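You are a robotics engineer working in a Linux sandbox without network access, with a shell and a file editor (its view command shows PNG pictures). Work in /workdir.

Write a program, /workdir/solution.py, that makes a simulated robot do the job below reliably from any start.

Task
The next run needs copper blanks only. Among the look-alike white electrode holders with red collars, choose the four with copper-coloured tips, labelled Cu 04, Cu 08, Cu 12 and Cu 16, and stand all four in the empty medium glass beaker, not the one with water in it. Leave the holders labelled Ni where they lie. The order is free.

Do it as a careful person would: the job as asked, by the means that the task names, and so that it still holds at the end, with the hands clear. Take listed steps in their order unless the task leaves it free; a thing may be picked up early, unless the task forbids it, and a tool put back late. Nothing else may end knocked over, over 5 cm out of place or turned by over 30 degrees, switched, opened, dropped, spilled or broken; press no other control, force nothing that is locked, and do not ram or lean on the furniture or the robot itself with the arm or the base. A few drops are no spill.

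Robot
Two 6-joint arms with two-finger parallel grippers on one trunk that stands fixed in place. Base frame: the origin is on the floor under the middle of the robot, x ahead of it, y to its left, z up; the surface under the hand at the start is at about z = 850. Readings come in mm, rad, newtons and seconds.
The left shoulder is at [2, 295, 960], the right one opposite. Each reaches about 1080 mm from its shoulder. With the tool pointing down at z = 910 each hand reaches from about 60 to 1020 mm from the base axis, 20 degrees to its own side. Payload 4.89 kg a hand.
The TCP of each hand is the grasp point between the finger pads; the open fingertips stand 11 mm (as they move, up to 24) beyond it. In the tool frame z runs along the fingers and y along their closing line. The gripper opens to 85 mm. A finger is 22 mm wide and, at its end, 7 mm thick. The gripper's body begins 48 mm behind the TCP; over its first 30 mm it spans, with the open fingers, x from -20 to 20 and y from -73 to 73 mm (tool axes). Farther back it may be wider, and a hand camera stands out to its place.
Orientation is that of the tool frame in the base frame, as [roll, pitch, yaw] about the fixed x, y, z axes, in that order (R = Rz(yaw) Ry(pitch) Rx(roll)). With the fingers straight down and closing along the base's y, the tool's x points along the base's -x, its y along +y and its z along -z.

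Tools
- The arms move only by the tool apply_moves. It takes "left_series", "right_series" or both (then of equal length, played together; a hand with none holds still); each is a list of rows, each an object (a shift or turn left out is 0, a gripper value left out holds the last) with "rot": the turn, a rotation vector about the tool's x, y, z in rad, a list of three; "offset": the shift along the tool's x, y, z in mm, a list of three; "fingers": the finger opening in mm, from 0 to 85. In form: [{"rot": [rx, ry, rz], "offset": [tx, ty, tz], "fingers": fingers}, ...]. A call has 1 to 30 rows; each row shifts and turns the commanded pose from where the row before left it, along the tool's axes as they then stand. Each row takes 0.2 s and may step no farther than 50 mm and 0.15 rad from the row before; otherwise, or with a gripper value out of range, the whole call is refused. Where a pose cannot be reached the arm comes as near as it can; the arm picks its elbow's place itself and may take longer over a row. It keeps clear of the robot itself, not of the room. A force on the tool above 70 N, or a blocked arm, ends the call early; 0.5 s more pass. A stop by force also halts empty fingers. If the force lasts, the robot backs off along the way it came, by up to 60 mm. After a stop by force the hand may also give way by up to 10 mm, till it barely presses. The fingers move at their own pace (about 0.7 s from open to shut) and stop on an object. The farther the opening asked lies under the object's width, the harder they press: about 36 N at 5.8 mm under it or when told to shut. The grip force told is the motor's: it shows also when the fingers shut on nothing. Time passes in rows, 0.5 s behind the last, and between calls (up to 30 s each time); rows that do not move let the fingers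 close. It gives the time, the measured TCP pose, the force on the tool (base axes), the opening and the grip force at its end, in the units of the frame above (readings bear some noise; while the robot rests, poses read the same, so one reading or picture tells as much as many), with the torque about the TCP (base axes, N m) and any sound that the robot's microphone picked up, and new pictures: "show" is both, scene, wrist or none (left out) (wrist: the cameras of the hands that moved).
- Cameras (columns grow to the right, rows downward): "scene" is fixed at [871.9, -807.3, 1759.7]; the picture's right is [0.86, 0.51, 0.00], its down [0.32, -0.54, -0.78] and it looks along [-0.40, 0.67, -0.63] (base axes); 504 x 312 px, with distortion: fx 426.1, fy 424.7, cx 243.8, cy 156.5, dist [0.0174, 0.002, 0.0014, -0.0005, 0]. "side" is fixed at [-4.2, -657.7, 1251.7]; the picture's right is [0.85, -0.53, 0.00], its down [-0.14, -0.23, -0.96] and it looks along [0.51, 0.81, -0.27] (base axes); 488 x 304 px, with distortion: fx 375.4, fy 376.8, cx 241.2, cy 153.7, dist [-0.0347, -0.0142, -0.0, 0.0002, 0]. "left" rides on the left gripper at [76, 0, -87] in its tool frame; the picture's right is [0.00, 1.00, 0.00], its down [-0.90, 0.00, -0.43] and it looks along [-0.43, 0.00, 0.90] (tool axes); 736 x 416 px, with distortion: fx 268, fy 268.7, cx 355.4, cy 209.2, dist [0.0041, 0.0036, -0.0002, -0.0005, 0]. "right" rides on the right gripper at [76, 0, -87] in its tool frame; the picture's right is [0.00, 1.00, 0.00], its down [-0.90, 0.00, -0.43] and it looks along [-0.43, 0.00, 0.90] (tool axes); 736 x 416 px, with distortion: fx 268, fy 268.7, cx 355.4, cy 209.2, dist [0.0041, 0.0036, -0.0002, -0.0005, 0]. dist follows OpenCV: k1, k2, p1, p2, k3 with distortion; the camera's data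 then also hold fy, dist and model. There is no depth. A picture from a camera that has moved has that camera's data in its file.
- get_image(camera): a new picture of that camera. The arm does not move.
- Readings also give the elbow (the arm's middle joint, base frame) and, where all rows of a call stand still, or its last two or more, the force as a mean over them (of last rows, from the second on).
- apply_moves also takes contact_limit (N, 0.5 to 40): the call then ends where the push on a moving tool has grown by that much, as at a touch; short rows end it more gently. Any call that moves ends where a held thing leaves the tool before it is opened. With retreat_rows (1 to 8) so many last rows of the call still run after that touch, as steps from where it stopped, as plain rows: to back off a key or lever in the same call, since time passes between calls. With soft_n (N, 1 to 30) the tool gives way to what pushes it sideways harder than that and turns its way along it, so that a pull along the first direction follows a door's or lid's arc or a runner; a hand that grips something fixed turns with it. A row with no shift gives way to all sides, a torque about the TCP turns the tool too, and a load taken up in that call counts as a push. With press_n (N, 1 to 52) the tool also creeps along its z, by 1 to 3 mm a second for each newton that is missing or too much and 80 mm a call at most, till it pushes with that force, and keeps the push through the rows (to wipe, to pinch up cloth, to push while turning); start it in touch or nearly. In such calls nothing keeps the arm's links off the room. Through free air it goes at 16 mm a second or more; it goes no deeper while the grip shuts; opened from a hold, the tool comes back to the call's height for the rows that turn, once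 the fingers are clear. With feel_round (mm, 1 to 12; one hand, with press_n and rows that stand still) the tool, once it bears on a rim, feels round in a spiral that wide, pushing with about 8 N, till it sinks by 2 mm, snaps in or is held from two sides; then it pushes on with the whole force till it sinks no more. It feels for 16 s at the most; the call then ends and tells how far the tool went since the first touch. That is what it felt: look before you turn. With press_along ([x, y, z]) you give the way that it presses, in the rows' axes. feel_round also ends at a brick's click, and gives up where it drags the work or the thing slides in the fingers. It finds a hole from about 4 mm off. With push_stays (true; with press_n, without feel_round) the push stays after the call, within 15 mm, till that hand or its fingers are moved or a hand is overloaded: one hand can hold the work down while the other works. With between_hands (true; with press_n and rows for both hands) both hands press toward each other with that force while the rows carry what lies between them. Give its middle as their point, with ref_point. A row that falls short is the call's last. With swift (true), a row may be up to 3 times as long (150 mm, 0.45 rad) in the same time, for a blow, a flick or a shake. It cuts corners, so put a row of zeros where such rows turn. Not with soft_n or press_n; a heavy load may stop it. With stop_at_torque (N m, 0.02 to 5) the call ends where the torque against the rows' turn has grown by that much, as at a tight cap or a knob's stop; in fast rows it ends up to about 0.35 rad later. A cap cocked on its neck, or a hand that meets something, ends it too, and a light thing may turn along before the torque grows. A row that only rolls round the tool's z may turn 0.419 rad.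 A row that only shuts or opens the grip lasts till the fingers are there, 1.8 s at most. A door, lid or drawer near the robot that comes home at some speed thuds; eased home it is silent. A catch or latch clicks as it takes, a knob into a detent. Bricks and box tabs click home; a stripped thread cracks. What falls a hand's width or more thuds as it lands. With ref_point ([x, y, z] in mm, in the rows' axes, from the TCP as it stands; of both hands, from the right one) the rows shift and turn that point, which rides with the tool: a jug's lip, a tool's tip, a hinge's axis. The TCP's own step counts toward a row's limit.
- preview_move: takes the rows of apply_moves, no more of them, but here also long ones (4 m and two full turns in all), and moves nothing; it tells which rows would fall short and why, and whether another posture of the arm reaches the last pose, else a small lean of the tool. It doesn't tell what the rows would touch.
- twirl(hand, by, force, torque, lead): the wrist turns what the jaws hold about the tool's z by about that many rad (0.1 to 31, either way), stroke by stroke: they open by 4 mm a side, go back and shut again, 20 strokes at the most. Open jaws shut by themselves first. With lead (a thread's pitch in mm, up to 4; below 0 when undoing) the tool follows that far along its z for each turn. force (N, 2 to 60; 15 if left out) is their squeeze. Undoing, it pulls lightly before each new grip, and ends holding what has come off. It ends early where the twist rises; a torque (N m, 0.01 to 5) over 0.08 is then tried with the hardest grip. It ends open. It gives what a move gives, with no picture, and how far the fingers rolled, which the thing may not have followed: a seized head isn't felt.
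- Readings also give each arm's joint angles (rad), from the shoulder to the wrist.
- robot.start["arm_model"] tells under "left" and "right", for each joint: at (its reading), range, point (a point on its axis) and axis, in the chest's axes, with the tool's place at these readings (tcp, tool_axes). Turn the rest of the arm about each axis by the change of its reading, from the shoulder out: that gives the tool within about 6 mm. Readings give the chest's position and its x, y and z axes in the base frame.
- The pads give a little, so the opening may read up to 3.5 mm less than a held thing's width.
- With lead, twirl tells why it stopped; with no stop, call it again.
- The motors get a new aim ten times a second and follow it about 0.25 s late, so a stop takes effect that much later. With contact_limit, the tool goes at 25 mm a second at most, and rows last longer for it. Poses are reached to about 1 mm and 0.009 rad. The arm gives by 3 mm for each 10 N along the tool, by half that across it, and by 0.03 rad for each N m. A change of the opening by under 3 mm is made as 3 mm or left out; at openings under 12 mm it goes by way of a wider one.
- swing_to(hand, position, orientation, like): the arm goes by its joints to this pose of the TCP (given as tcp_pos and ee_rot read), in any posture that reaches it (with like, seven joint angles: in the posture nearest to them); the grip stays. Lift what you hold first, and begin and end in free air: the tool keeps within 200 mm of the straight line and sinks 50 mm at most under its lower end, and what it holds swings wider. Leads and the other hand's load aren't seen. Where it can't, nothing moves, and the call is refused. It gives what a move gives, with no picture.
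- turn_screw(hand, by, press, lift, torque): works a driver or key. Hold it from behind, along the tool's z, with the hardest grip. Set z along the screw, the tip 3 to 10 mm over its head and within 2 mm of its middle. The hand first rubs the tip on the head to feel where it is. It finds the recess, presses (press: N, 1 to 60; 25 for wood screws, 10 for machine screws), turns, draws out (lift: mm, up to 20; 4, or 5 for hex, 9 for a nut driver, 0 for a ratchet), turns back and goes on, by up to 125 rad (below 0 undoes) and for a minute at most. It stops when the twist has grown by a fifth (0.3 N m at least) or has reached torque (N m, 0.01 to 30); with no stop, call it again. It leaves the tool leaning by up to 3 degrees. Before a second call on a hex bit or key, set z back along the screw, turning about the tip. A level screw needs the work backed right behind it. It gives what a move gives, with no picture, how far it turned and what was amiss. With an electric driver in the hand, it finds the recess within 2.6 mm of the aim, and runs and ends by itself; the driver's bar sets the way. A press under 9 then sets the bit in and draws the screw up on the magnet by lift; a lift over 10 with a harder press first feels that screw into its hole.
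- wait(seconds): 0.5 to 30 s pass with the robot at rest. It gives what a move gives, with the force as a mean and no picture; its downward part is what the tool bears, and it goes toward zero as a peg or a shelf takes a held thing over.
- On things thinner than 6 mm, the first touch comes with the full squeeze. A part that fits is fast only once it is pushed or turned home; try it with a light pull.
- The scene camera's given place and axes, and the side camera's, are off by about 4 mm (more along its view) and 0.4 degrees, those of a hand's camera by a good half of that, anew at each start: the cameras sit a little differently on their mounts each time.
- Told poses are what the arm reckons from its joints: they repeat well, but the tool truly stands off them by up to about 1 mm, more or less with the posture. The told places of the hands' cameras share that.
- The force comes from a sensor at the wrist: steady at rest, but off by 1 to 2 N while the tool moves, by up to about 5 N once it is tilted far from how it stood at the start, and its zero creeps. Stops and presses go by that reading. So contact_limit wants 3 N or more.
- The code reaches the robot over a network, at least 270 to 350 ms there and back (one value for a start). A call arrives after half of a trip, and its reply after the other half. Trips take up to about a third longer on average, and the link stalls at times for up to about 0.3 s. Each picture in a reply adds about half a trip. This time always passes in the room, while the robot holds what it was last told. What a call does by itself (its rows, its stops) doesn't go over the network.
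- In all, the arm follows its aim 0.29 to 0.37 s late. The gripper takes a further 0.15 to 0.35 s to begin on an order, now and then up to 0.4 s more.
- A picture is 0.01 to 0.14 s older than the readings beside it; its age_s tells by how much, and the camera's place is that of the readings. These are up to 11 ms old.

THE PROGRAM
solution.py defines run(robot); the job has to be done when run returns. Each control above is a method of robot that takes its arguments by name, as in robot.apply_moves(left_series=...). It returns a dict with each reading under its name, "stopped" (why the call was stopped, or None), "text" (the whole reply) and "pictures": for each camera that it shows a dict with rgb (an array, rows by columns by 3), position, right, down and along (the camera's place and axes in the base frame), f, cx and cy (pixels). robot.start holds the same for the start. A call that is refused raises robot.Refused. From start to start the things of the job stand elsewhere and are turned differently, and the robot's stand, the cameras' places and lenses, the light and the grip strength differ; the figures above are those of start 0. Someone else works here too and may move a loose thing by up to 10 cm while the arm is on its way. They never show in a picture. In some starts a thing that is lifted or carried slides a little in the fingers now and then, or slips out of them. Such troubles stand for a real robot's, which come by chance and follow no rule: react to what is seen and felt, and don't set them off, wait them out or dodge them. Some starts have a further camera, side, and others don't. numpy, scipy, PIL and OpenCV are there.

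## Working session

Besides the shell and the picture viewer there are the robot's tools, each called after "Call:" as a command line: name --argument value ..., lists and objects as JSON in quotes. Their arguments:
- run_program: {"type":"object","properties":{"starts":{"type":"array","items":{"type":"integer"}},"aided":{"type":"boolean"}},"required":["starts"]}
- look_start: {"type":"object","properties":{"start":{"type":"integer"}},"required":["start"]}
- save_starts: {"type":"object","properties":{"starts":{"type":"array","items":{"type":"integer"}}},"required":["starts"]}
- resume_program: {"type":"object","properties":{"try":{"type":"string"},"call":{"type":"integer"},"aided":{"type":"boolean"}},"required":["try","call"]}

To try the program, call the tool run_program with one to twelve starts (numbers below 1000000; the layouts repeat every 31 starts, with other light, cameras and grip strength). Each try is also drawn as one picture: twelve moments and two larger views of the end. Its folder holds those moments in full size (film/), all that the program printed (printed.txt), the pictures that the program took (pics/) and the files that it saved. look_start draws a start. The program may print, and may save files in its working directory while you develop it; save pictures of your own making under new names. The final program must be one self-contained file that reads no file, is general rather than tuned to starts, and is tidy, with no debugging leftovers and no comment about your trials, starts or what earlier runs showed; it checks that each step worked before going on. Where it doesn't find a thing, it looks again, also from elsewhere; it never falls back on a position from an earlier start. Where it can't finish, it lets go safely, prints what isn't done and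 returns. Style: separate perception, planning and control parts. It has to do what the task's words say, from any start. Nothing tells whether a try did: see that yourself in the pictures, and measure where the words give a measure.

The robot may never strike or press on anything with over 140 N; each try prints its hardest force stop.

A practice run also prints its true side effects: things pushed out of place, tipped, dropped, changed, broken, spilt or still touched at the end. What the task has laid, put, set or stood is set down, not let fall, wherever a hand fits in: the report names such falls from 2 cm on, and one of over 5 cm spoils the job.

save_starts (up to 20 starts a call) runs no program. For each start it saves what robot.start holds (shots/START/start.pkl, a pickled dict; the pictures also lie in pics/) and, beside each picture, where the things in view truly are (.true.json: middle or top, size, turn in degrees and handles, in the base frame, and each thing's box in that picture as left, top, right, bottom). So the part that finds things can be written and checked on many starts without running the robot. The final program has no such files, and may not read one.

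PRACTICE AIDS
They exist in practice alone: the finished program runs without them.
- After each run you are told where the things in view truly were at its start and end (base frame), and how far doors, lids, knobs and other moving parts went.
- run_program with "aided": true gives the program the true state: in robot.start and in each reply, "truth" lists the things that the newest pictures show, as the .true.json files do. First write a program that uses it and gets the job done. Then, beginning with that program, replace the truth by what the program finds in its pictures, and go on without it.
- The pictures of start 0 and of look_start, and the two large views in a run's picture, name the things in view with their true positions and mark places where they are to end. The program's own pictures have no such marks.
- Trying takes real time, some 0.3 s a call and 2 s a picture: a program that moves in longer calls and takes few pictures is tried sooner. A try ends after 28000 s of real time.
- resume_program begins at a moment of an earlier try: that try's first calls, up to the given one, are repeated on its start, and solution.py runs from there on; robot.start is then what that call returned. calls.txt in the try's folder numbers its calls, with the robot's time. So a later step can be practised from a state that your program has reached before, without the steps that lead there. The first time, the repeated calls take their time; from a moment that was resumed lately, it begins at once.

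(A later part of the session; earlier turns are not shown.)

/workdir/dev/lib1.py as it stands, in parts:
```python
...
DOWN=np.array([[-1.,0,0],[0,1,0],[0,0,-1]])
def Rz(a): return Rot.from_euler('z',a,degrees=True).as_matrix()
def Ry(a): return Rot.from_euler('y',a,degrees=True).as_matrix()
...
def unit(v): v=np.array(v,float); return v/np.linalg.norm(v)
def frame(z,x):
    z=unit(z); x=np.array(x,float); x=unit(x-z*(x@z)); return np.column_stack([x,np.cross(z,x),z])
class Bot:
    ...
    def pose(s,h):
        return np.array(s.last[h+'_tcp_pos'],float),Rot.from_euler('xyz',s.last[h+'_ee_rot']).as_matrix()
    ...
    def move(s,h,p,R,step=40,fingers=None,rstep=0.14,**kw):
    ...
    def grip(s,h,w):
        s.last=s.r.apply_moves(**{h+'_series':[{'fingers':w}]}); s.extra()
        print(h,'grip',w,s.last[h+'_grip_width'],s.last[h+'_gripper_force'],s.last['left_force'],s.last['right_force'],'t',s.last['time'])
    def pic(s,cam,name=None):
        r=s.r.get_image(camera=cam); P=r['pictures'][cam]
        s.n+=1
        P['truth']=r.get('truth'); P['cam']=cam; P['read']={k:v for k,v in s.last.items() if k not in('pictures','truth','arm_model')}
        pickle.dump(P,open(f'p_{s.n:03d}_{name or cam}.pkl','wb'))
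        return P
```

View /workdir/view/a.png

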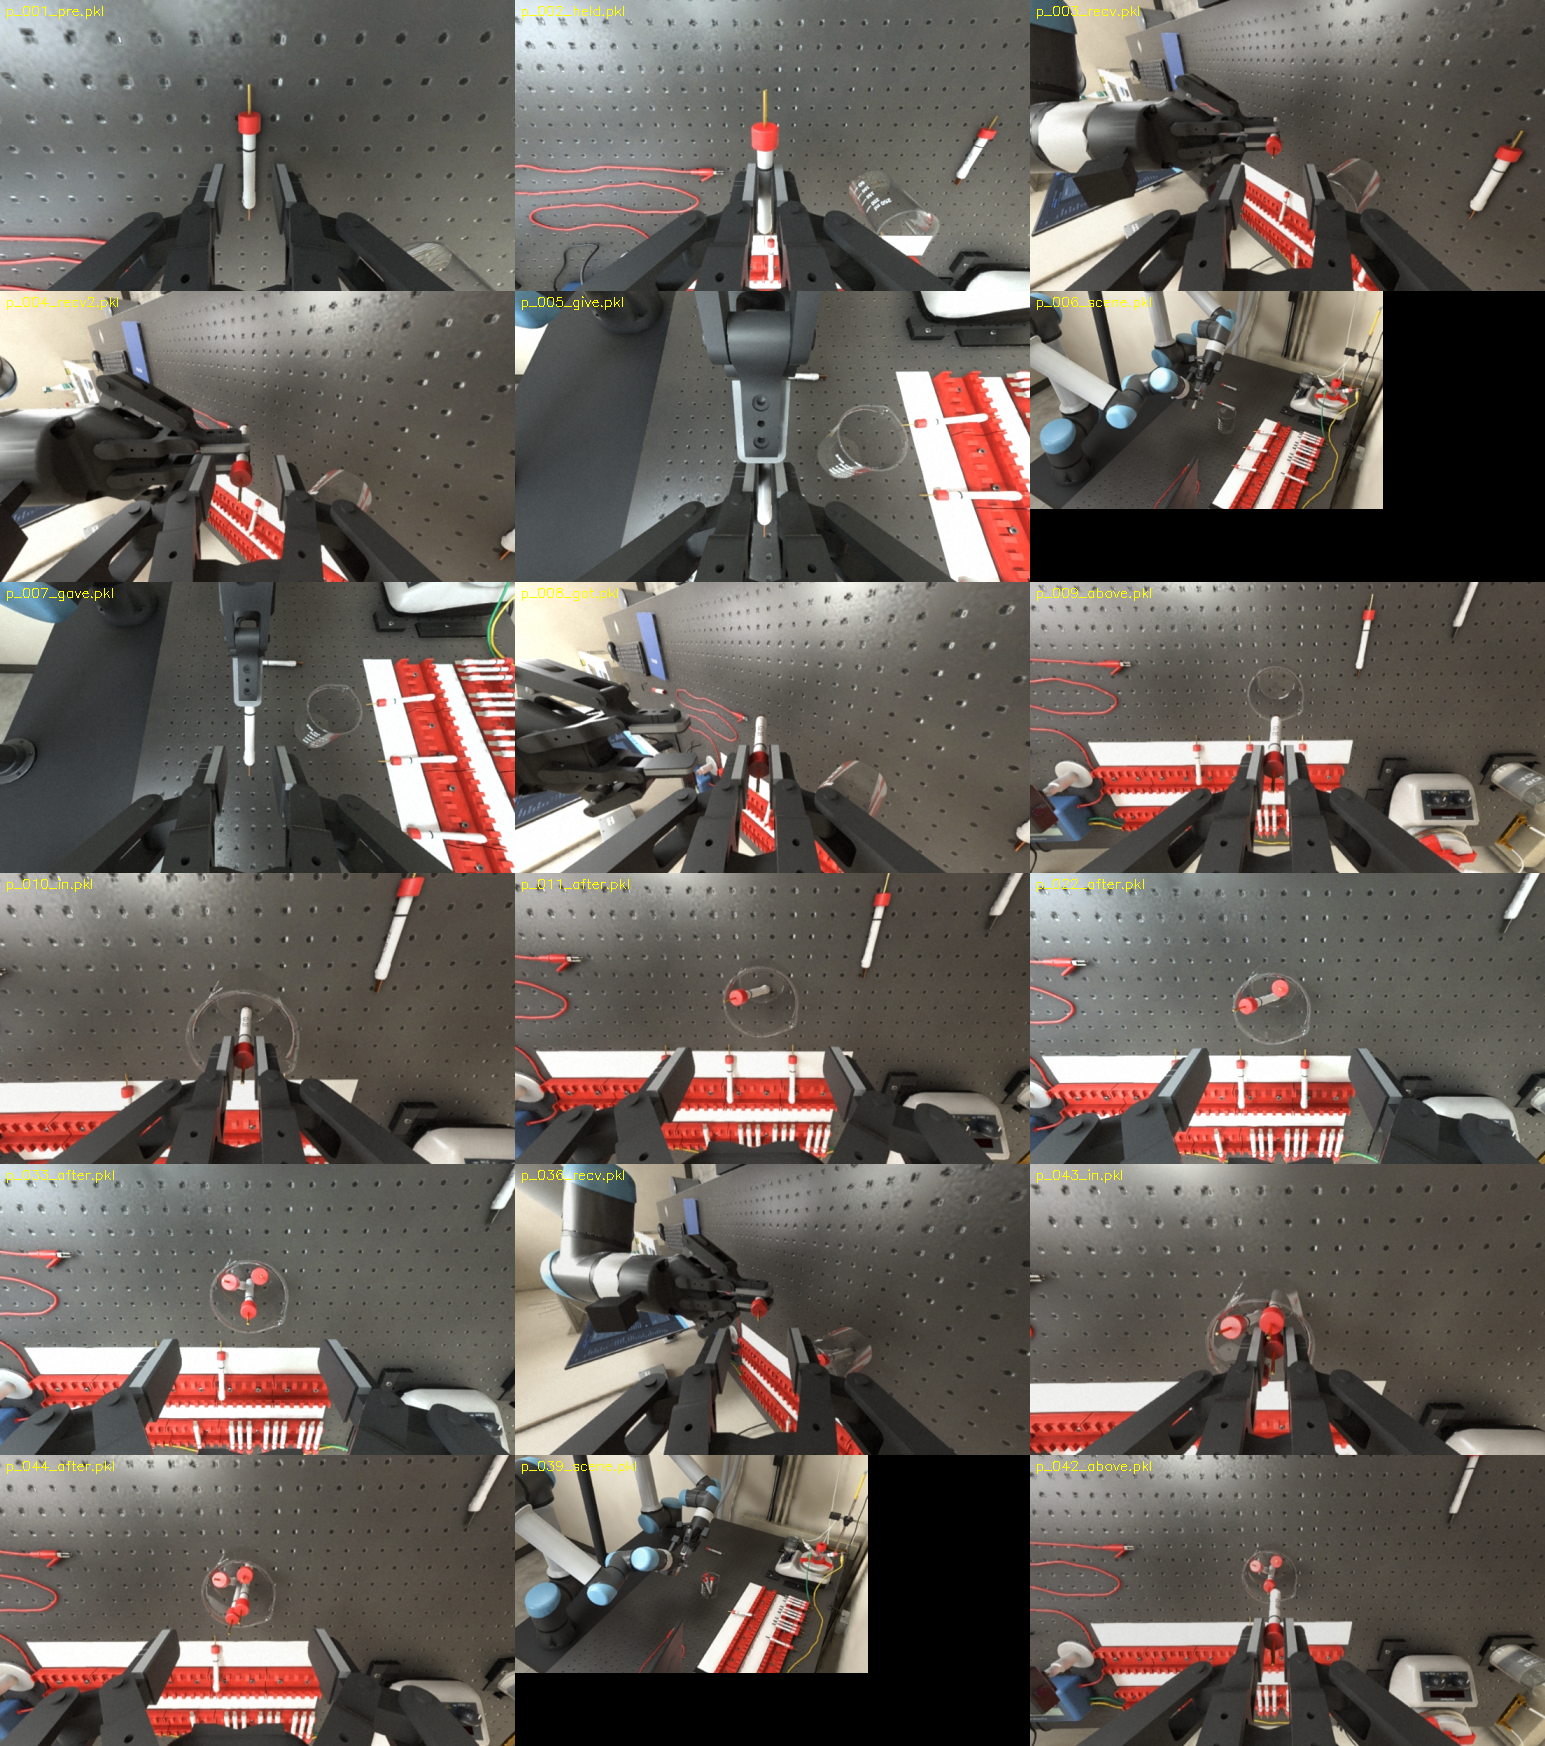

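```bash
cd /workdir; grep -E "330. +120. +850|330 120 850" runs/003_start0/printed.txt | sed 's/ q \[.*//'; cat dev/lib1.py > solution.py; cat >> solution.py <<'E'
UP=np.array([0,0,1.])
import builtins
LOG=open('log.txt','w',buffering=1)
def print(*a): builtins.print(*a,file=LOG)
def look(b,h,target,dirn,dist,xhint,name):
    dirn=unit(dirn); F=frame(dirn,xhint); R=F@Ry(25.5)
    b.move(h,np.array(target)-dist*dirn-R@np.array([76,0,-87.]),R); return b.pic(h,name)
def run(robot):
    b=Bot(robot)
    T=robot.start['truth']
    H=[np.array(t['centre']) for t in T if t['name']=='electrode holder']
    o=min([h for h in H if h[2]<860],key=lambda h:h[1])-np.array([371,-130,856.])
    beaker=np.array([t['centre'] for t in T if t['name']=='medium beaker'][0])
    park={'left':np.array([380,300,1100.]),'right':np.array([380,-300,1100.])}
    def near(P,c,name='electrode holder'):
        L=[t for t in P['truth'] if t['name']==name]
        return min(L,key=lambda t:np.linalg.norm(np.array(t['centre'])-c)) if L else None
    def inhand(h,P,tag):
        p,R=b.pose(h); t=near(P,p); bk=near(P,p,'medium beaker')
        print('INHAND',tag,h,t and (R.T@(t['centre']-p),t['centre'],t['tilt'],t['yaw']),b.last[h+'_grip_width'],'beaker',bk and bk['centre'])
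    for h in park: b.move(h,park[h],DOWN)
    for h in park:
        sg=1 if h=='left' else -1
        for k,(d,yaw) in enumerate([((0,0,-1),0),((0.4,0,-1),0),((0.0,0.4,-1),90),((0.0,-0.4,-1),-90),((0.4,-0.6*sg,-1),0)]):
            look(b,h,[430,200*sg,850],d,300,Rz(yaw)@[-1,0,0],'cal')
        b.move(h,park[h],DOWN)
    for k,(c,tilt) in enumerate([((371,-130,856),88),((431,190,856),88),((660,100,870),109),((660,-116,870),108)]):
        c=np.array(c)+o; t=np.radians(tilt); a=np.array([np.sin(t),0,-np.cos(t)])
        g,r,sg=('left','right',1) if c[1]>o[1] else ('right','left',-1)
        b.move(g,[*c[:2],1050],DOWN,fingers=30); P=b.pic(g,'pre'); t=near(P,c); print('PRE',c,t and (t['centre'],t['yaw'],t['tilt']))
        if t: c=np.array(t['centre'])
        gp=c-3*a; tcp=np.array([gp[0],gp[1],max(875.5,gp[2]+11)])
        b.move(g,[*c[:2],1040],DOWN)
        b.move(g,tcp+25*UP,DOWN)
        b.move(g,tcp,DOWN,step=5,contact_limit=5)
        b.grip(g,0)
        p,R=b.pose(g); cl=R.T@(c-p); al=R.T@a; cl[1]=0; al[1]=0; print('GRASP',cl)
        b.move(g,[*tcp[:2],1030],DOWN); inhand(g,b.pic(g,'held'),'lift')
        ang=np.arccos(al[2]); al2=ang/2
        Rg=frame([0,-sg*np.sin(al2),-np.cos(al2)],[0,-sg,1])
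        Hc=np.array([380,0,1010.]); pg=Hc-Rg@cl
        b.move(g,pg,Rg); inhand(g,b.pic(g,'give'),'give')
        A=Rg@al; Rr=frame(A,[-1,0,0]); pr=Hc+A*(-26-23.5)
        if b.last[g+'_grip_width']<5:
            b.move(g,[*b.pose(g)[0][:2],1100],DOWN,fingers=85); inhand(g,b.pic(g,'lost'),'LOST'); b.move(g,park[g],DOWN); continue
        b.move(r,pr-A*60,Rr,fingers=40); b.pic(r,'recv')
        b.move(r,pr,Rr,step=15)
        b.grip(r,0); b.grip(g,30)
        b.move(g,pg-Rg[:,2]*60,Rg); inhand(r,b.pic(g,'gave'),'gave')
        b.move(g,park[g],DOWN)
        b.move(r,[pr[0],pr[1],1100],DOWN)
        b.move(r,[*beaker[:2],1100],DOWN); P=b.pic(r,'above'); inhand(r,P,'above')
        if b.last[r+'_grip_width']<5:
            b.move(r,[*b.pose(r)[0][:2],1100],DOWN,fingers=85); inhand(r,b.pic(r,'lost'),'LOST'); b.move(r,park[r],DOWN); continue
        t=near(P,beaker,'medium beaker')
        if t: beaker=np.array(t['centre'])
        top=np.array([beaker[0],beaker[1],1100]); b.move(r,top,DOWN)
        b.move(r,top-150*UP,DOWN,step=4,contact_limit=3.5)
        b.grip(r,20)
        b.move(r,top-70*UP,DOWN,step=15); b.grip(r,85); P=b.pic(r,'after')
        print('AFTER',[(t['name'][:1],t['centre'],t.get('tilt')) for t in P['truth'] if np.linalg.norm(np.array(t['centre'])-beaker)<70])
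        b.move(r,park[r],DOWN)
E
cp solution.py dev/proto2.py
```

```text
left -> [330 120 850] err [ 0.2 -0.6 10.7] 0.04 t 11.2 F [-0.2, 0.0, 0.0] w 85.3
left -> [330 120 850] err [ 0.2  0.3 23.5] 0.12 t 16.9 F [0.1, 0.2, 0.1] w 30.4
left -> [330 120 850] err [-0.2  0.1 24.5] 0.12 t 22.4 F [0.1, -0.4, 0.3] w 10.4
```

Call:
run_program --starts '[1,2,3,4,5,6,7,8]' --aided true

```text
start 1: the program ran to its end; ended at 251 s after 139 calls; force stops 0; side effects: none; picture: runs/004_start1/film.png
truly, at the start (base frame, mm): electrode holder middle [481.0, 190.0, 856.0], turned -90.0 degrees; medium beaker middle [546.0, -38.0, 898.0], turned 27.0 degrees; electrode holder middle [421.0, -130.0, 856.0], turned -90.0 degrees; electrode holder middle [710.0, 100.0, 870.0], turned -90.0 degrees; electrode holder middle [710.0, -116.0, 870.0], turned -90.0 degrees; electrode holder middle [421.0, 330.0, 856.0], turned -90.0 degrees; stirring speed knob middle [761.0, 357.0, 922.0], turned to 0.0 degrees (shut 0.0, open 280.0); red crocodile clip middle [521.0, -221.0, 855.0], turned 0.0 degrees; purge tube connector middle [829.0, 380.0, 1019.0], turned -90.0 degrees; heat knob middle [761.0, 403.0, 922.0], turned to 0.0 degrees (shut 0.0, open 280.0); green crocodile clip middle [864.0, 328.0, 998.0], turned -90.0 degrees; purge tube middle [864.0, 427.0, 1049.0]
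truly, at the end (base frame, mm): electrode holder middle [532.0, -51.0, 911.0], turned 14.0 degrees; medium beaker middle [544.0, -40.0, 898.0], turned 26.0 degrees; electrode holder middle [525.0, -40.0, 912.0], turned 177.0 degrees; electrode holder middle [602.0, 120.0, 857.0], turned -43.0 degrees; electrode holder middle [531.0, -29.0, 911.0], turned 145.0 degrees; electrode holder middle [421.0, 330.0, 856.0], turned -90.0 degrees; red crocodile clip middle [521.0, -221.0, 855.0], turned 0.0 degrees; red lead middle [595.0, -412.0, 852.0]; webcam middle [739.0, -398.0, 909.0], turned -90.0 degrees; stirring speed knob middle [761.0, 357.0, 922.0], turned to 0.0 degrees (shut 0.0, open 280.0); heat knob middle [761.0, 403.0, 922.0], turned to 0.0 degrees (shut 0.0, open 280.0)
truly, parts that move: stirring speed knob turns from 0 (shut) to 280 (open) degrees: 0 at the start, 0 to 0 on the way, 0 at the end; heat knob turns from 0 (shut) to 280 (open) degrees: 0 at the start, 0 to 0 on the way, 0 at the end

start 2: the program ran to its end; ended at 258 s after 139 calls; force stops 0; side effects: none; picture: runs/004_start2/film.png
truly, at the start (base frame, mm): electrode holder middle [481.0, 240.0, 856.0], turned -90.0 degrees; medium beaker middle [579.0, -42.0, 898.0], turned 53.0 degrees; electrode holder middle [421.0, -80.0, 856.0], turned -90.0 degrees; electrode holder middle [710.0, 150.0, 870.0], turned -90.0 degrees; electrode holder middle [710.0, -66.0, 870.0], turned -90.0 degrees; red crocodile clip middle [521.0, -171.0, 855.0], turned 0.0 degrees; electrode holder middle [421.0, 380.0, 856.0], turned -90.0 degrees; webcam middle [739.0, -348.0, 909.0], turned -90.0 degrees; red lead middle [595.0, -362.0, 852.0]; paper strip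 middle [697.0, -18.0, 850.0], its own corners [[669.0, 254.0, 850.0], [668.0, -290.0, 850.0], [726.0, -291.0, 850.0], [727.0, 254.0, 850.0]], 100% lying open; stirring speed knob middle [761.0, 407.0, 922.0], turned to 0.0 degrees (shut 0.0, open 280.0); purge tube connector middle [829.0, 430.0, 1019.0], turned -90.0 degrees; electrode holder middle [710.0, 42.0, 870.0], turned -90.0 degrees; heat knob middle [761.0, 453.0, 922.0], turned to 0.0 degrees (shut 0.0, open 280.0); green crocodile clip middle [864.0, 378.0, 998.0], turned -90.0 degrees; purge tube middle [864.0, 478.0, 1049.0]
truly, at the end (base frame, mm): electrode holder middle [597.0, -40.0, 912.0], turned -3.0 degrees; medium beaker middle [579.0, -42.0, 898.0], turned 53.0 degrees; electrode holder middle [561.0, -44.0, 912.0], turned 175.0 degrees; electrode holder middle [378.0, -97.0, 857.0], turned -105.0 degrees; electrode holder middle [579.0, -42.0, 913.0], turned 180.0 degrees; electrode holder middle [421.0, 380.0, 856.0], turned -90.0 degrees; red crocodile clip middle [521.0, -171.0, 855.0], turned 0.0 degrees; red lead middle [595.0, -362.0, 852.0]; webcam middle [739.0, -348.0, 909.0], turned -90.0 degrees; notebook middle [380.0, -645.0, 856.0], turned -94.0 degrees; medium stir bar middle [584.0, -585.0, 858.0], turned -96.0 degrees; stirring speed knob middle [761.0, 407.0, 922.0], turned to 0.0 degrees (shut 0.0, open 280.0); long stir bar middle [600.0, -585.0, 858.0], turned -88.0 degrees; glass dish middle [600.0, -585.0, 856.0], turned -90.0 degrees; short stir bar middle [616.0, -585.0, 858.0], turned -80.0 degrees; heat knob middle [761.0, 453.0, 922.0], turned to 0.0 degrees (shut 0.0, open 280.0)
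truly, parts that move: stirring speed knob turns from 0 (shut) to 280 (open) degrees: 0 at the start, 0 to 0 on the way, 0 at the end; heat knob turns from 0 (shut) to 280 (open) degrees: 0 at the start, 0 to 0 on the way, 0 at the end

start 3: the program ran to its end; ended at 256 s after 139 calls; force stops 0; side effects: none; picture: runs/004_start3/film.png
truly, at the start (base frame, mm): electrode holder middle [431.0, 190.0, 856.0], turned -90.0 degrees; medium beaker middle [562.0, 233.0, 898.0], turned -44.0 degrees; electrode holder middle [371.0, -130.0, 856.0], turned -90.0 degrees; electrode holder middle [660.0, 100.0, 870.0], turned -90.0 degrees; electrode holder middle [660.0, -116.0, 870.0], turned -90.0 degrees; stirring speed knob middle [711.0, 357.0, 922.0], turned to 0.0 degrees (shut 0.0, open 280.0); purge tube connector middle [779.0, 380.0, 1019.0], turned -90.0 degrees; electrode holder middle [371.0, 330.0, 856.0], turned -90.0 degrees; red crocodile clip middle [471.0, -221.0, 855.0], turned 0.0 degrees; heat knob middle [711.0, 403.0, 922.0], turned to 0.0 degrees (shut 0.0, open 280.0); green crocodile clip middle [814.0, 328.0, 998.0], turned -90.0 degrees; webcam middle [689.0, -398.0, 909.0], turned -90.0 degrees; purge tube middle [814.0, 427.0, 1049.0]; cell cap middle [845.0, 380.0, 1024.0], turned -90.0 degrees; red lead middle [545.0, -412.0, 852.0]; paper strip middle [647.0, -68.0, 850.0], its own corners [[619.0, 204.0, 850.0], [618.0, -341.0, 850.0], [676.0, -341.0, 850.0], [677.0, 204.0, 850.0]], 100% lying open
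truly, at the end (base frame, mm): electrode holder middle [581.0, 232.0, 912.0], turned 6.0 degrees; medium beaker middle [563.0, 233.0, 898.0], turned -44.0 degrees; electrode holder middle [545.0, 229.0, 912.0], turned 179.0 degrees; electrode holder middle [329.0, 317.0, 857.0], turned 91.0 degrees; electrode holder middle [563.0, 233.0, 913.0], turned 157.0 degrees; electrode holder middle [371.0, 333.0, 857.0], turned -90.0 degrees; red crocodile clip middle [471.0, -221.0, 855.0], turned 0.0 degrees; red lead middle [545.0, -412.0, 852.0]; webcam middle [689.0, -398.0, 909.0], turned -90.0 degrees; stirring speed knob middle [711.0, 357.0, 922.0], turned to 0.0 degrees (shut 0.0, open 280.0); heat knob middle [711.0, 403.0, 922.0], turned to 0.0 degrees (shut 0.0, open 280.0); paper strip middle [647.0, -68.0, 850.0], its own corners [[619.0, 204.0, 850.0], [618.0, -341.0, 850.0], [676.0, -341.0, 850.0], [677.0, 204.0, 850.0]], 100% lying open; medium stir bar middle [534.0, -635.0, 858.0], turned -96.0 degrees; long stir bar middle [550.0, -635.0, 858.0], turned -88.0 degrees; green crocodile clip middle [814.0, 328.0, 998.0], turned -90.0 degrees; glass dish middle [550.0, -635.0, 856.0], turned -90.0 degrees
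truly, parts that move: stirring speed knob turns from 0 (shut) to 280 (open) degrees: 0 at the start, 0 to 0 on the way, 0 at the end; heat knob turns from 0 (shut) to 280 (open) degrees: 0 at the start, 0 to 0 on the way, 0 at the end

start 4: the program ran to its end; ended at 266 s after 139 calls; force stops 0; side effects: none; picture: runs/004_start4/film.png
truly, at the start (base frame, mm): electrode holder middle [431.0, 140.0, 856.0], turned -90.0 degrees; medium beaker middle [501.0, -98.0, 898.0], turned -132.0 degrees; electrode holder middle [371.0, -180.0, 856.0], turned -90.0 degrees; electrode holder middle [660.0, 50.0, 870.0], turned -90.0 degrees; electrode holder middle [660.0, -166.0, 870.0], turned -90.0 degrees; red crocodile clip middle [471.0, -271.0, 855.0], turned 0.0 degrees; paper strip middle [647.0, -118.0, 850.0], its own corners [[619.0, 154.0, 850.0], [618.0, -391.0, 850.0], [676.0, -391.0, 850.0], [677.0, 154.0, 850.0]], 100% lying open; webcam middle [689.0, -448.0, 909.0], turned -90.0 degrees; electrode holder middle [660.0, -58.0, 870.0], turned -90.0 degrees; red lead middle [545.0, -462.0, 852.0]; electrode holder middle [371.0, 280.0, 856.0], turned -90.0 degrees; paper strip middle [771.0, -130.0, 850.0], its own corners [[745.0, 142.0, 850.0], [744.0, -403.0, 850.0], [798.0, -403.0, 850.0], [799.0, 142.0, 850.0]], 100% lying open; stirring speed knob middle [711.0, 307.0, 922.0], turned to 0.0 degrees (shut 0.0, open 280.0); purge tube connector middle [779.0, 330.0, 1019.0], turned -90.0 degrees; heat knob middle [711.0, 353.0, 922.0], turned to 0.0 degrees (shut 0.0, open 280.0); green crocodile clip middle [814.0, 278.0, 998.0], turned -90.0 degrees
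truly, at the end (base frame, mm): electrode holder middle [518.0, -94.0, 912.0], turned 28.0 degrees; medium beaker middle [500.0, -100.0, 898.0], turned -132.0 degrees; electrode holder middle [482.0, -99.0, 912.0], turned 174.0 degrees; electrode holder middle [501.0, -100.0, 913.0], turned 21.0 degrees; electrode holder middle [501.0, -192.0, 857.0], turned -177.0 degrees; electrode holder middle [371.0, 280.0, 856.0], turned -90.0 degrees; red crocodile clip middle [471.0, -271.0, 855.0], turned 0.0 degrees; red lead middle [545.0, -462.0, 852.0]; stirring speed knob middle [711.0, 307.0, 922.0], turned to 0.0 degrees (shut 0.0, open 280.0); heat knob middle [711.0, 353.0, 922.0], turned to 0.0 degrees (shut 0.0, open 280.0); webcam middle [689.0, -448.0, 909.0], turned -90.0 degrees; paper strip middle [647.0, -118.0, 850.0], its own corners [[618.0, 154.0, 850.0], [618.0, -391.0, 850.0], [676.0, -391.0, 850.0], [676.0, 154.0, 850.0]], 100% lying open; rinse beaker middle [702.0, 500.0, 895.0], turned -108.0 degrees; electrode holder middle [660.0, -58.0, 870.0], turned -90.0 degrees; purge tube middle [814.0, 377.0, 1049.0]
truly, parts that move: stirring speed knob turns from 0 (shut) to 280 (open) degrees: 0 at the start, 0 to 0 on the way, 0 at the end; heat knob turns from 0 (shut) to 280 (open) degrees: 0 at the start, 0 to 0 on the way, 0 at the end

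start 5: the program ran to its end; ended at 258 s after 139 calls; force stops 0; side effects: none; picture: runs/004_start5/film.png
truly, at the start (base frame, mm): electrode holder middle [431.0, 240.0, 856.0], turned -90.0 degrees; medium beaker middle [550.0, 182.0, 898.0], turned 0.0 degrees; electrode holder middle [371.0, -80.0, 856.0], turned -90.0 degrees; electrode holder middle [660.0, 150.0, 870.0], turned -90.0 degrees; electrode holder middle [660.0, -66.0, 870.0], turned -90.0 degrees; red crocodile clip middle [471.0, -171.0, 855.0], turned 0.0 degrees; electrode holder middle [371.0, 380.0, 856.0], turned -90.0 degrees; paper strip middle [647.0, -18.0, 850.0], its own corners [[619.0, 254.0, 850.0], [618.0, -291.0, 850.0], [676.0, -291.0, 850.0], [677.0, 254.0, 850.0]], 100% lying open; electrode holder middle [660.0, 42.0, 870.0], turned -90.0 degrees; webcam middle [689.0, -348.0, 909.0], turned -90.0 degrees
truly, at the end (base frame, mm): electrode holder middle [568.0, 184.0, 912.0], turned -9.0 degrees; medium beaker middle [550.0, 182.0, 898.0], turned 0.0 degrees; electrode holder middle [533.0, 189.0, 912.0], turned 146.0 degrees; electrode holder middle [559.0, 191.0, 910.0], turned 17.0 degrees; electrode holder middle [310.0, 148.0, 857.0], turned 159.0 degrees; electrode holder middle [371.0, 380.0, 856.0], turned -90.0 degrees; red crocodile clip middle [471.0, -171.0, 855.0], turned 0.0 degrees; red lead middle [545.0, -362.0, 852.0]; webcam middle [689.0, -348.0, 909.0], turned -90.0 degrees; stirring speed knob middle [711.0, 407.0, 922.0], turned to 0.0 degrees (shut 0.0, open 280.0); medium stir bar middle [534.0, -585.0, 858.0], turned -96.0 degrees; heat knob middle [711.0, 453.0, 922.0], turned to 0.0 degrees (shut 0.0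, open 280.0); long stir bar middle [550.0, -585.0, 858.0], turned -88.0 degrees; glass dish middle [550.0, -585.0, 856.0], turned -90.0 degrees; short stir bar middle [566.0, -585.0, 858.0], turned -80.0 degrees; notebook middle [330.0, -645.0, 856.0], turned -94.0 degrees
truly, parts that move: stirring speed knob turns from 0 (shut) to 280 (open) degrees: 0 at the start, 0 to 0 on the way, 0 at the end; heat knob turns from 0 (shut) to 280 (open) degrees: 0 at the start, 0 to 0 on the way, 0 at the end; potentiostat power button slides from 0 (shut) to 2 (open) mm: -0 at the start, -0 to -0 on the way, -0 at the end; potentiostat run button slides from 0 (shut) to 2 (open) mm: -0 at the start, -0 to -0 on the way, -0 at the end

start 6: the program ran to its end; ended at 240 s after 138 calls; force stops 0; side effects: none; picture: runs/004_start6/film.png
truly, at the start (base frame, mm): electrode holder middle [431.0, 140.0, 856.0], turned -90.0 degrees; medium beaker middle [498.0, -16.0, 898.0], turned -4.0 degrees; electrode holder middle [371.0, -180.0, 856.0], turned -90.0 degrees; electrode holder middle [660.0, 50.0, 870.0], turned -90.0 degrees; electrode holder middle [660.0, -166.0, 870.0], turned -90.0 degrees; red crocodile clip middle [471.0, -271.0, 855.0], turned 0.0 degrees; webcam middle [689.0, -448.0, 909.0], turned -90.0 degrees; electrode holder middle [371.0, 280.0, 856.0], turned -90.0 degrees; red lead middle [545.0, -462.0, 852.0]
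truly, at the end (base frame, mm): electrode holder middle [494.0, 1.0, 912.0], turned 6.0 degrees; medium beaker middle [496.0, -16.0, 898.0], turned -4.0 degrees; electrode holder middle [480.0, -17.0, 911.0], turned 165.0 degrees; electrode holder middle [497.0, -17.0, 911.0], turned -27.0 degrees; electrode holder middle [510.0, -18.0, 911.0], turned 179.0 degrees; electrode holder middle [371.0, 280.0, 856.0], turned -90.0 degrees; red crocodile clip middle [471.0, -271.0, 855.0], turned 0.0 degrees; red lead middle [545.0, -462.0, 852.0]; stirring speed knob middle [711.0, 307.0, 922.0], turned to 0.0 degrees (shut 0.0, open 280.0); heat knob middle [711.0, 353.0, 922.0], turned to 0.0 degrees (shut 0.0, open 280.0); webcam middle [689.0, -448.0, 909.0], turned -90.0 degrees; paper strip middle [647.0, -118.0, 850.0], its own corners [[618.0, 154.0, 850.0], [618.0, -390.0, 850.0], [676.0, -390.0, 850.0], [676.0, 154.0, 850.0]], 100% lying open; rinse beaker middle [702.0, 500.0, 895.0], turned -108.0 degrees; electrode holder middle [660.0, -58.0, 870.0], turned -90.0 degrees; purge tube middle [814.0, 378.0, 1049.0]; green crocodile clip middle [814.0, 278.0, 998.0], turned -90.0 degrees
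truly, parts that move: stirring speed knob turns from 0 (shut) to 280 (open) degrees: 0 at the start, 0 to 0 on the way, 0 at the end; heat knob turns from 0 (shut) to 280 (open) degrees: 0 at the start, 0 to 0 on the way, 0 at the end

start 7: the program ran to its end; ended at 252 s after 139 calls; force stops 0; side effects: holder on the floor; picture: runs/004_start7/film.png
truly, at the start (base frame, mm): electrode holder middle [481.0, 140.0, 856.0], turned -90.0 degrees; medium beaker middle [547.0, -135.0, 898.0], turned -104.0 degrees; electrode holder middle [421.0, -180.0, 856.0], turned -90.0 degrees; electrode holder middle [710.0, 50.0, 870.0], turned -90.0 degrees; electrode holder middle [710.0, -166.0, 870.0], turned -90.0 degrees; electrode holder middle [421.0, 280.0, 856.0], turned -90.0 degrees; red crocodile clip middle [521.0, -271.0, 855.0], turned 0.0 degrees; red lead middle [595.0, -462.0, 852.0]; webcam middle [739.0, -448.0, 909.0], turned -90.0 degrees
truly, at the end (base frame, mm): electrode holder middle [564.0, -143.0, 912.0], turned -30.0 degrees; medium beaker middle [547.0, -135.0, 898.0], turned -104.0 degrees; electrode holder middle [530.0, -128.0, 912.0], turned 145.0 degrees; electrode holder middle [560.0, -128.0, 911.0], turned 0.0 degrees; electrode holder middle [146.0, -3.0, 7.0], turned 5.0 degrees; electrode holder middle [421.0, 280.0, 856.0], turned -90.0 degrees; red crocodile clip middle [521.0, -271.0, 855.0], turned 0.0 degrees; red lead middle [595.0, -462.0, 852.0]; stirring speed knob middle [761.0, 307.0, 922.0], turned to 0.0 degrees (shut 0.0, open 280.0); heat knob middle [761.0, 353.0, 922.0], turned to 0.0 degrees (shut 0.0, open 280.0); webcam middle [739.0, -448.0, 909.0], turned -90.0 degrees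; paper strip middle [697.0, -118.0, 850.0], its own corners [[668.0, 154.0, 850.0], [668.0, -390.0, 850.0], [726.0, -390.0, 850.0], [726.0, 154.0, 850.0]], 100% lying open
truly, parts that move: stirring speed knob turns from 0 (shut) to 280 (open) degrees: 0 at the start, 0 to 0 on the way, 0 at the end; heat knob turns from 0 (shut) to 280 (open) degrees: 0 at the start, 0 to 0 on the way, 0 at the end

start 8: the program ran to its end; ended at 256 s after 139 calls; force stops 0; side effects: none; picture: runs/004_start8/film.png
truly, at the start (base frame, mm): electrode holder middle [431.0, 140.0, 856.0], turned -90.0 degrees; medium beaker middle [496.0, -80.0, 898.0], turned 56.0 degrees; electrode holder middle [371.0, -180.0, 856.0], turned -90.0 degrees; electrode holder middle [660.0, 50.0, 870.0], turned -90.0 degrees; electrode holder middle [660.0, -166.0, 870.0], turned -90.0 degrees; red crocodile clip middle [471.0, -271.0, 855.0], turned 0.0 degrees; purge tube connector middle [779.0, 330.0, 1019.0], turned -90.0 degrees; webcam middle [689.0, -448.0, 909.0], turned -90.0 degrees; stirring speed knob middle [711.0, 307.0, 922.0], turned to 0.0 degrees (shut 0.0, open 280.0); heat knob middle [711.0, 353.0, 922.0], turned to 0.0 degrees (shut 0.0, open 280.0); green crocodile clip middle [814.0, 278.0, 998.0], turned -90.0 degrees; red lead middle [545.0, -462.0, 852.0]; electrode holder middle [371.0, 280.0, 856.0], turned -90.0 degrees; purge tube middle [814.0, 377.0, 1049.0]; cell cap middle [845.0, 330.0, 1024.0], turned -90.0 degrees; paper strip middle [647.0, -118.0, 850.0], its own corners [[619.0, 154.0, 850.0], [618.0, -391.0, 850.0], [676.0, -391.0, 850.0], [677.0, 154.0, 850.0]], 100% lying open
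truly, at the end (base frame, mm): electrode holder middle [513.0, -84.0, 912.0], turned -32.0 degrees; medium beaker middle [496.0, -80.0, 898.0], turned 56.0 degrees; electrode holder middle [477.0, -81.0, 912.0], turned -172.0 degrees; electrode holder middle [308.0, 95.0, 857.0], turned 133.0 degrees; electrode holder middle [489.0, -79.0, 913.0], turned 177.0 degrees; electrode holder middle [371.0, 280.0, 856.0], turned -90.0 degrees; red crocodile clip middle [471.0, -271.0, 855.0], turned 0.0 degrees; red lead middle [545.0, -462.0, 852.0]; stirring speed knob middle [711.0, 307.0, 922.0], turned to 0.0 degrees (shut 0.0, open 280.0); heat knob middle [711.0, 353.0, 922.0], turned to 0.0 degrees (shut 0.0, open 280.0); webcam middle [689.0, -448.0, 909.0], turned -90.0 degrees; paper strip middle [647.0, -118.0, 850.0], its own corners [[619.0, 154.0, 850.0], [618.0, -391.0, 850.0], [676.0, -391.0, 850.0], [677.0, 154.0, 850.0]], 100% lying open; rinse beaker middle [702.0, 500.0, 895.0], turned -108.0 degrees; electrode holder middle [660.0, -58.0, 870.0], turned -90.0 degrees; green crocodile clip middle [814.0, 278.0, 998.0], turned -90.0 degrees
truly, parts that move: stirring speed knob turns from 0 (shut) to 280 (open) degrees: 0 at the start, 0 to 0 on the way, 0 at the end; heat knob turns from 0 (shut) to 280 (open) degrees: 0 at the start, 0 to 0 on the way, 0 at the end; potentiostat power button slides from 0 (shut) to 2 (open) mm: -0 at the start, -0 to -0 on the way, -0 at the end; potentiostat run button slides from 0 (shut) to 2 (open) mm: -0 at the start, -0 to -0 on the way, -0 at the end
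```

```bash
cd /workdir; for s in 1 2 3 4 5 6 7 8; do echo "== $s"; grep -v "force on the tool changed" runs/004_start$s/log.txt | grep -B2 -A1 -E "^STOP" | grep -v "^STOP"| sed 's/ q \[.*//' | cut -c1-260; grep -E "LOST" runs/004_start$s/log.txt | cut -c1-200;  grep -E "^GRASP|INHAND (lift|give|gave|above)" runs/004_start$s/log.txt | sed -E 's/INHAND //; s/\(array\(//; s/\]\), \[[^]]*\],/]/; s/, [-0-9.]+\) / w/; s/beaker.*//; s/ +/ /g; s/(left|right) //; s/\.([0-9])[0-9]/.\1/g' | tr '\n' ' ' | sed 's/GRASP/\nG/g' | awk 'NR>1' | head -$([ $s -le 3 ] && echo 4 || echo 0); done
```

```text
== 1
G [-3. 0. 19.] lift [-4.0, 0.0, 18.1] 88 w9.7  give [-3.9, -0.1, 18.3] 44 w9.7  gave [-0.2, 0.5, 50.2] 44 w14.8  above [-1. , 0.4, 50.2 ] 0 w14.8  
G [-3.0 0. 18.9] lift [-3.1, -0.2 , 18.6] 88 w9.7  give [-4.1, -0.1, 18.5] 44 w9.7  gave [ 1.8, -0.1, 49.7] 44 w14.8  above [ 1.6, -0.2, 50.9] 1 w14.0  
G [-2.6 0. 10.0] lift [-2.5, 0.3, 9.8] 108 w9.7  give [-3.4, 0.5, 9.7] 54 w9.7  gave [-0.2 , -0.1, 50.0] 54 w14.8  above [-1.3, -0.4, 49.7] 1 w14.8  
G [-3.8 0. 10.2] lift [-4.0, -0.3, 9.6] 108 w9.7  give [-3.7, -0.3, 10.1] 54 w9.7  gave [ 2.3, 0.3, 50.7] 54 w14.8  above [ 2.0, 0.7, 51.4] 0 w14.8  
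== 2
G [-3.3 0. 19.4 ] lift [-3.2, 0.5, 19.1] 88 w9.6  give [-3.9, 0.3, 18.4] 44 w9.6  gave [-0.0, -0.5, 48.9] 44 w14.8  above [ 0.1 , -0.0, 49.3 ] 0 w14.8  
G [-2.5 0. 20.1 ] lift [-3.1 , -0.7, 20.2 ] 88 w9.6  give [-2.8, 0.1, 19.5 ] 44 w9.6  gave [-0.0, 0.3, 49.5] 44 w14.8  above [ 0.4 , 0.5, 50. ] 0 w14.8  
G [-2.6 0. 10.3] lift [-3.2, -0.7, 10.9] 108 w9.6  give [-3.3, 0.2, 11.9] 54 w9.6  gave [-0.8, 0.2, 51.4 ] 54 w14.8  above [-1.4 , -0.0, 51. ] 0 w14.8  
G [-2.8 0. 11. ] lift [-1.7, 0.2, 11.1 ] 108 w9.6  give [-2.2 , 0.7 , 10.7] 55 w9.6  gave [ 0.5, -0.0, 49.3] 54 w14.8  above [ 0.4, -0.0, 49.4 ] 1 w14.8  
== 3
G [-2.7 0. 18.6] lift [-3.1, 0.0, 18.5] 88 w9.6  give [-3.7, -0.8, 18.0] 44 w9.6  gave [ 0.9, -1.4, 50.9] 44 w14.8  above [ 0.5, -0.2, 52.2 ] 0 w14.8  
G [-2.6 0. 19.2] lift [-2.7, -0.7, 19.0] 88 w9.6  give [-1.7, -0.0, 18.9] 44 w9.6  gave [ 0.9, -0.5, 48.8] 44 w14.8  above [ 1.0, 0.7, 49.6 ] 0 w14.8  
G [-2.9 0. 9.9] lift [-2.9 , -0.2, 10.6 ] 108 w9.6  give [-1.2, 0.3, 11.1] 53 w9.6  gave [ 1.2, -0.5 , 47.8] 54 w14.8  above [ 0.9 , -0.2, 48. ] 1 w14.8  
G [-3.4 0. 9.5 ] lift [-2.7, 0.3, 9.6 ] 108 w9.6  give [-4. , -0.0, 9.6] 54 w8.8  gave [ 1.3, -1.5, 51.6] 54 w14.0  above [-0.1, -1.0, 52.8 ] 0 w14.0  
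== 4
== 5
== 6
== 7
== 8
```

```bash
cd /workdir; for s in 1 2 3 4 5 6 7 8; do echo "== $s"; grep -E "950\. ?\] err|950\.\] err" runs/004_start$s/log.txt | sed -E 's/.*err (\[[^]]*\]).*/\1/' | tr '\n' ' '; echo; grep TEXT runs/004_start$s/log.txt | grep -v "force on the tool changed" | cut -c1-200;  grep PRE runs/004_start$s/log.txt | tr '\n' ' '| sed 's/\.0//g; s/PRE//g'; echo; grep -E "INHAND (give|above)" runs/004_start$s/log.txt | sed -E 's/INHAND //; s/\(array\(//; s/\]\), \[[^]]*\],/]/; s/, [-0-9.]+\) / w/; s/beaker.*//; s/ +/ /g; s/(left|right) //; s/\.[0-9]*//g; s/ ,/,/g' | tr '\n' ' '; echo; done
```

```text
== 1
[-0.3 -0.1 13.4] [ 0.3 -0.7 13. ] [  0.4  -0.2 131.3] [ 0.4  0.9 13.6] 
   TEXT heard: thud
 [ 421. -130.  856.] ([421, -130, 856], -90, 88)  [481. 190. 856.] ([481, 190, 856], -90, 88)  [710. 100. 870.] ([710, 100, 870], -90, 109)  [ 710. -116.  870.] ([709, -117, 869], -87, 108) 
give [-3, -0, 18] 44 w9  above [-1, 0, 50 ] 0 w14  give [-4, -0, 18] 44 w9  above [ 1, -0, 50] 1 w14  give [-3, 0, 9] 54 w9  above [-1, -0, 49] 1 w14  give [-3, -0, 10] 54 w9  above [ 2, 0, 51] 0 w14  
== 2
[-0.6  0.1 12.1] [ 1.5  0.4 12.4] [ -0.3  -1.1 131.5] [ 0.7  0.6 11.7] 
   TEXT heard: thud
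 [421. -80. 856.] ([421, -80, 856], -90, 88)  [481. 240. 856.] ([481, 240, 856], -90, 88)  [710. 150. 870.] ([710, 150, 870], -90, 109)  [710. -66. 870.] ([710, -66, 870], -90, 108) 
give [-3, 0, 18] 44 w9  above [ 0, -0, 49 ] 0 w14  give [-2, 0, 19 ] 44 w9  above [ 0, 0, 50 ] 0 w14  give [-3, 0, 11] 54 w9  above [-1, -0, 51 ] 0 w14  give [-2, 0, 10] 55 w9  above [ 0, -0, 49 ] 1 w14  
== 3
[ 0.   0.3 14.3] [ 1.3 -0.5 11.8] [  0.5   1.3 129.3] [ 0.4  0.4 17.6] 
   TEXT heard: thud
 [ 371. -130.  856.] ([371, -130, 856], -90, 88)  [431. 190. 856.] ([431, 190, 856], -90, 88)  [660. 100. 870.] ([660, 100, 870], -90, 109)  [ 660. -116.  870.] ([660, -116, 870], -90, 108) 
give [-3, -0, 18] 44 w9  above [ 0, -0, 52 ] 0 w14  give [-1, -0, 18] 44 w9  above [ 1, 0, 49 ] 0 w14  give [-1, 0, 11] 53 w9  above [ 0, -0, 48 ] 1 w14  give [-4, -0, 9] 54 w8  above [-0, -1, 52 ] 0 w14  
== 4
[ 0.2 -1.  13.5] [ 0.2 -0.1 13.4] [-0.4 -0.6 14. ] [ -0.2   0.6 129.8] 
 [ 371. -180.  856.] ([371, -180, 856], -90, 88)  [431. 140. 856.] ([431, 140, 856], -90, 88)  [660.  50. 870.] ([660, 50, 870], -90, 109)  [ 660. -166.  870.] ([660, -166, 870], -90, 108) 
give [-3, 0, 18] 44 w9  above [-1, -0, 50 ] 0 w14  give [-3, 0, 18] 44 w9  above [-0, 0, 49 ] 0 w13  give [-3, 0, 9] 54 w9  above [ 0, -0, 50 ] 0 w13  give [-3, 0, 10] 55 w9  above [-0, -0, 48 ] 1 w14  
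== 5
[ 0.1  0.3 12.7] [ 1.3  0.8 12.5] [-0.4 -0.1 11.1] [  0.4  -0.3 129.5] 
   TEXT heard: thud
 [371. -80. 856.] ([371, -80, 856], -90, 88)  [431. 240. 856.] ([431, 240, 856], -90, 88)  [660. 150. 870.] ([660, 150, 870], -90, 109)  [660. -66. 870.] ([660, -66, 870], -90, 108) 
give [-2, -0, 18 ] 44 w9  above [ 1, -0, 49 ] 0 w14  give [-3, 0, 19] 44 w9  above [ 0, 0, 49 ] 0 w14  give [-2, 0, 11 ] 54 w9  above [-0, -0, 48 ] 0 w14  give [-3, -0, 9] 54 w9  above [ 0, 0, 48 ] 0 w14  
== 6
[ 0.   0.1 12.1] [ 0.  -0.1 11.1] [  0.3   0.1 129.4] [-0.1 -0.1 91.4] 
 [ 371. -180.  856.] ([371, -180, 856], -90, 88)  [431. 140. 856.] ([431, 140, 856], -90, 88)  [660.  50. 870.] ([660, 50, 870], -90, 109)  [ 660. -166.  870.] ([660, -166, 870], -90, 108) 
give [-3, -0, 18] 44 w9  above [-0, -0, 49 ] 0 w14  give [-2, -0, 19] 44 w9  above [ 0, 0, 48 ] 0 w14  give [-3, 0, 10] 54 w9  above [ 0, 0, 49 ] 0 w14  give [-4, 0, 11] 54 w9  above [ 0, 0, 47] 0 w14  
== 7
[ 0.2 -0.8 11.7] [ 1.1 -0.5 12.8] [-0.9  0.  12. ] [  0.2   0.2 131.2] 
   TEXT heard: thud
   TEXT heard: thud, thud
 [ 421. -180.  856.] ([421, -180, 856], -90, 88)  [481. 140. 856.] ([481, 140, 856], -90, 88)  [710.  50. 870.] ([710, 50, 870], -90, 109)  [ 710. -166.  870.] ([710, -166, 870], -90, 108) 
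give [-3, 0, 17] 44 w9  above [ 0, 0, 49 ] 0 w14  give [-2, 0, 19] 44 w9  above [ 1, -0, 50 ] 1 w14  give [-2, -0, 12] 54 w9  above [-0, 0, 49 ] 0 w14  give [-1, 0, 10] 55 w8  above [-0, 0, 50 ] 0 w14  
== 8
[ 0.9 -0.3 13.4] [ 1.  -0.3 15.1] [  0.4   0.5 130.6] [-0.4  0.6 12.4] 
   TEXT heard: thud
 [ 371. -180.  856.] ([371, -180, 856], -90, 88)  [431. 140. 856.] ([431, 140, 856], -90, 88)  [660.  50. 870.] ([660, 50, 870], -90, 109)  [ 660. -166.  870.] ([660, -166, 870], -90, 108) 
give [-3, 0, 18] 44 w9  above [-0, 0, 50 ] 0 w14  give [-6, -0, 18] 45 w9  above [ 1, 0, 52 ] 1 w14  give [-2, 0, 10] 54 w9  above [ 0, -0, 49 ] 0 w14  give [-3, 0, 10] 54 w9  above [ 0, -0, 49 ] 0 w14  
```

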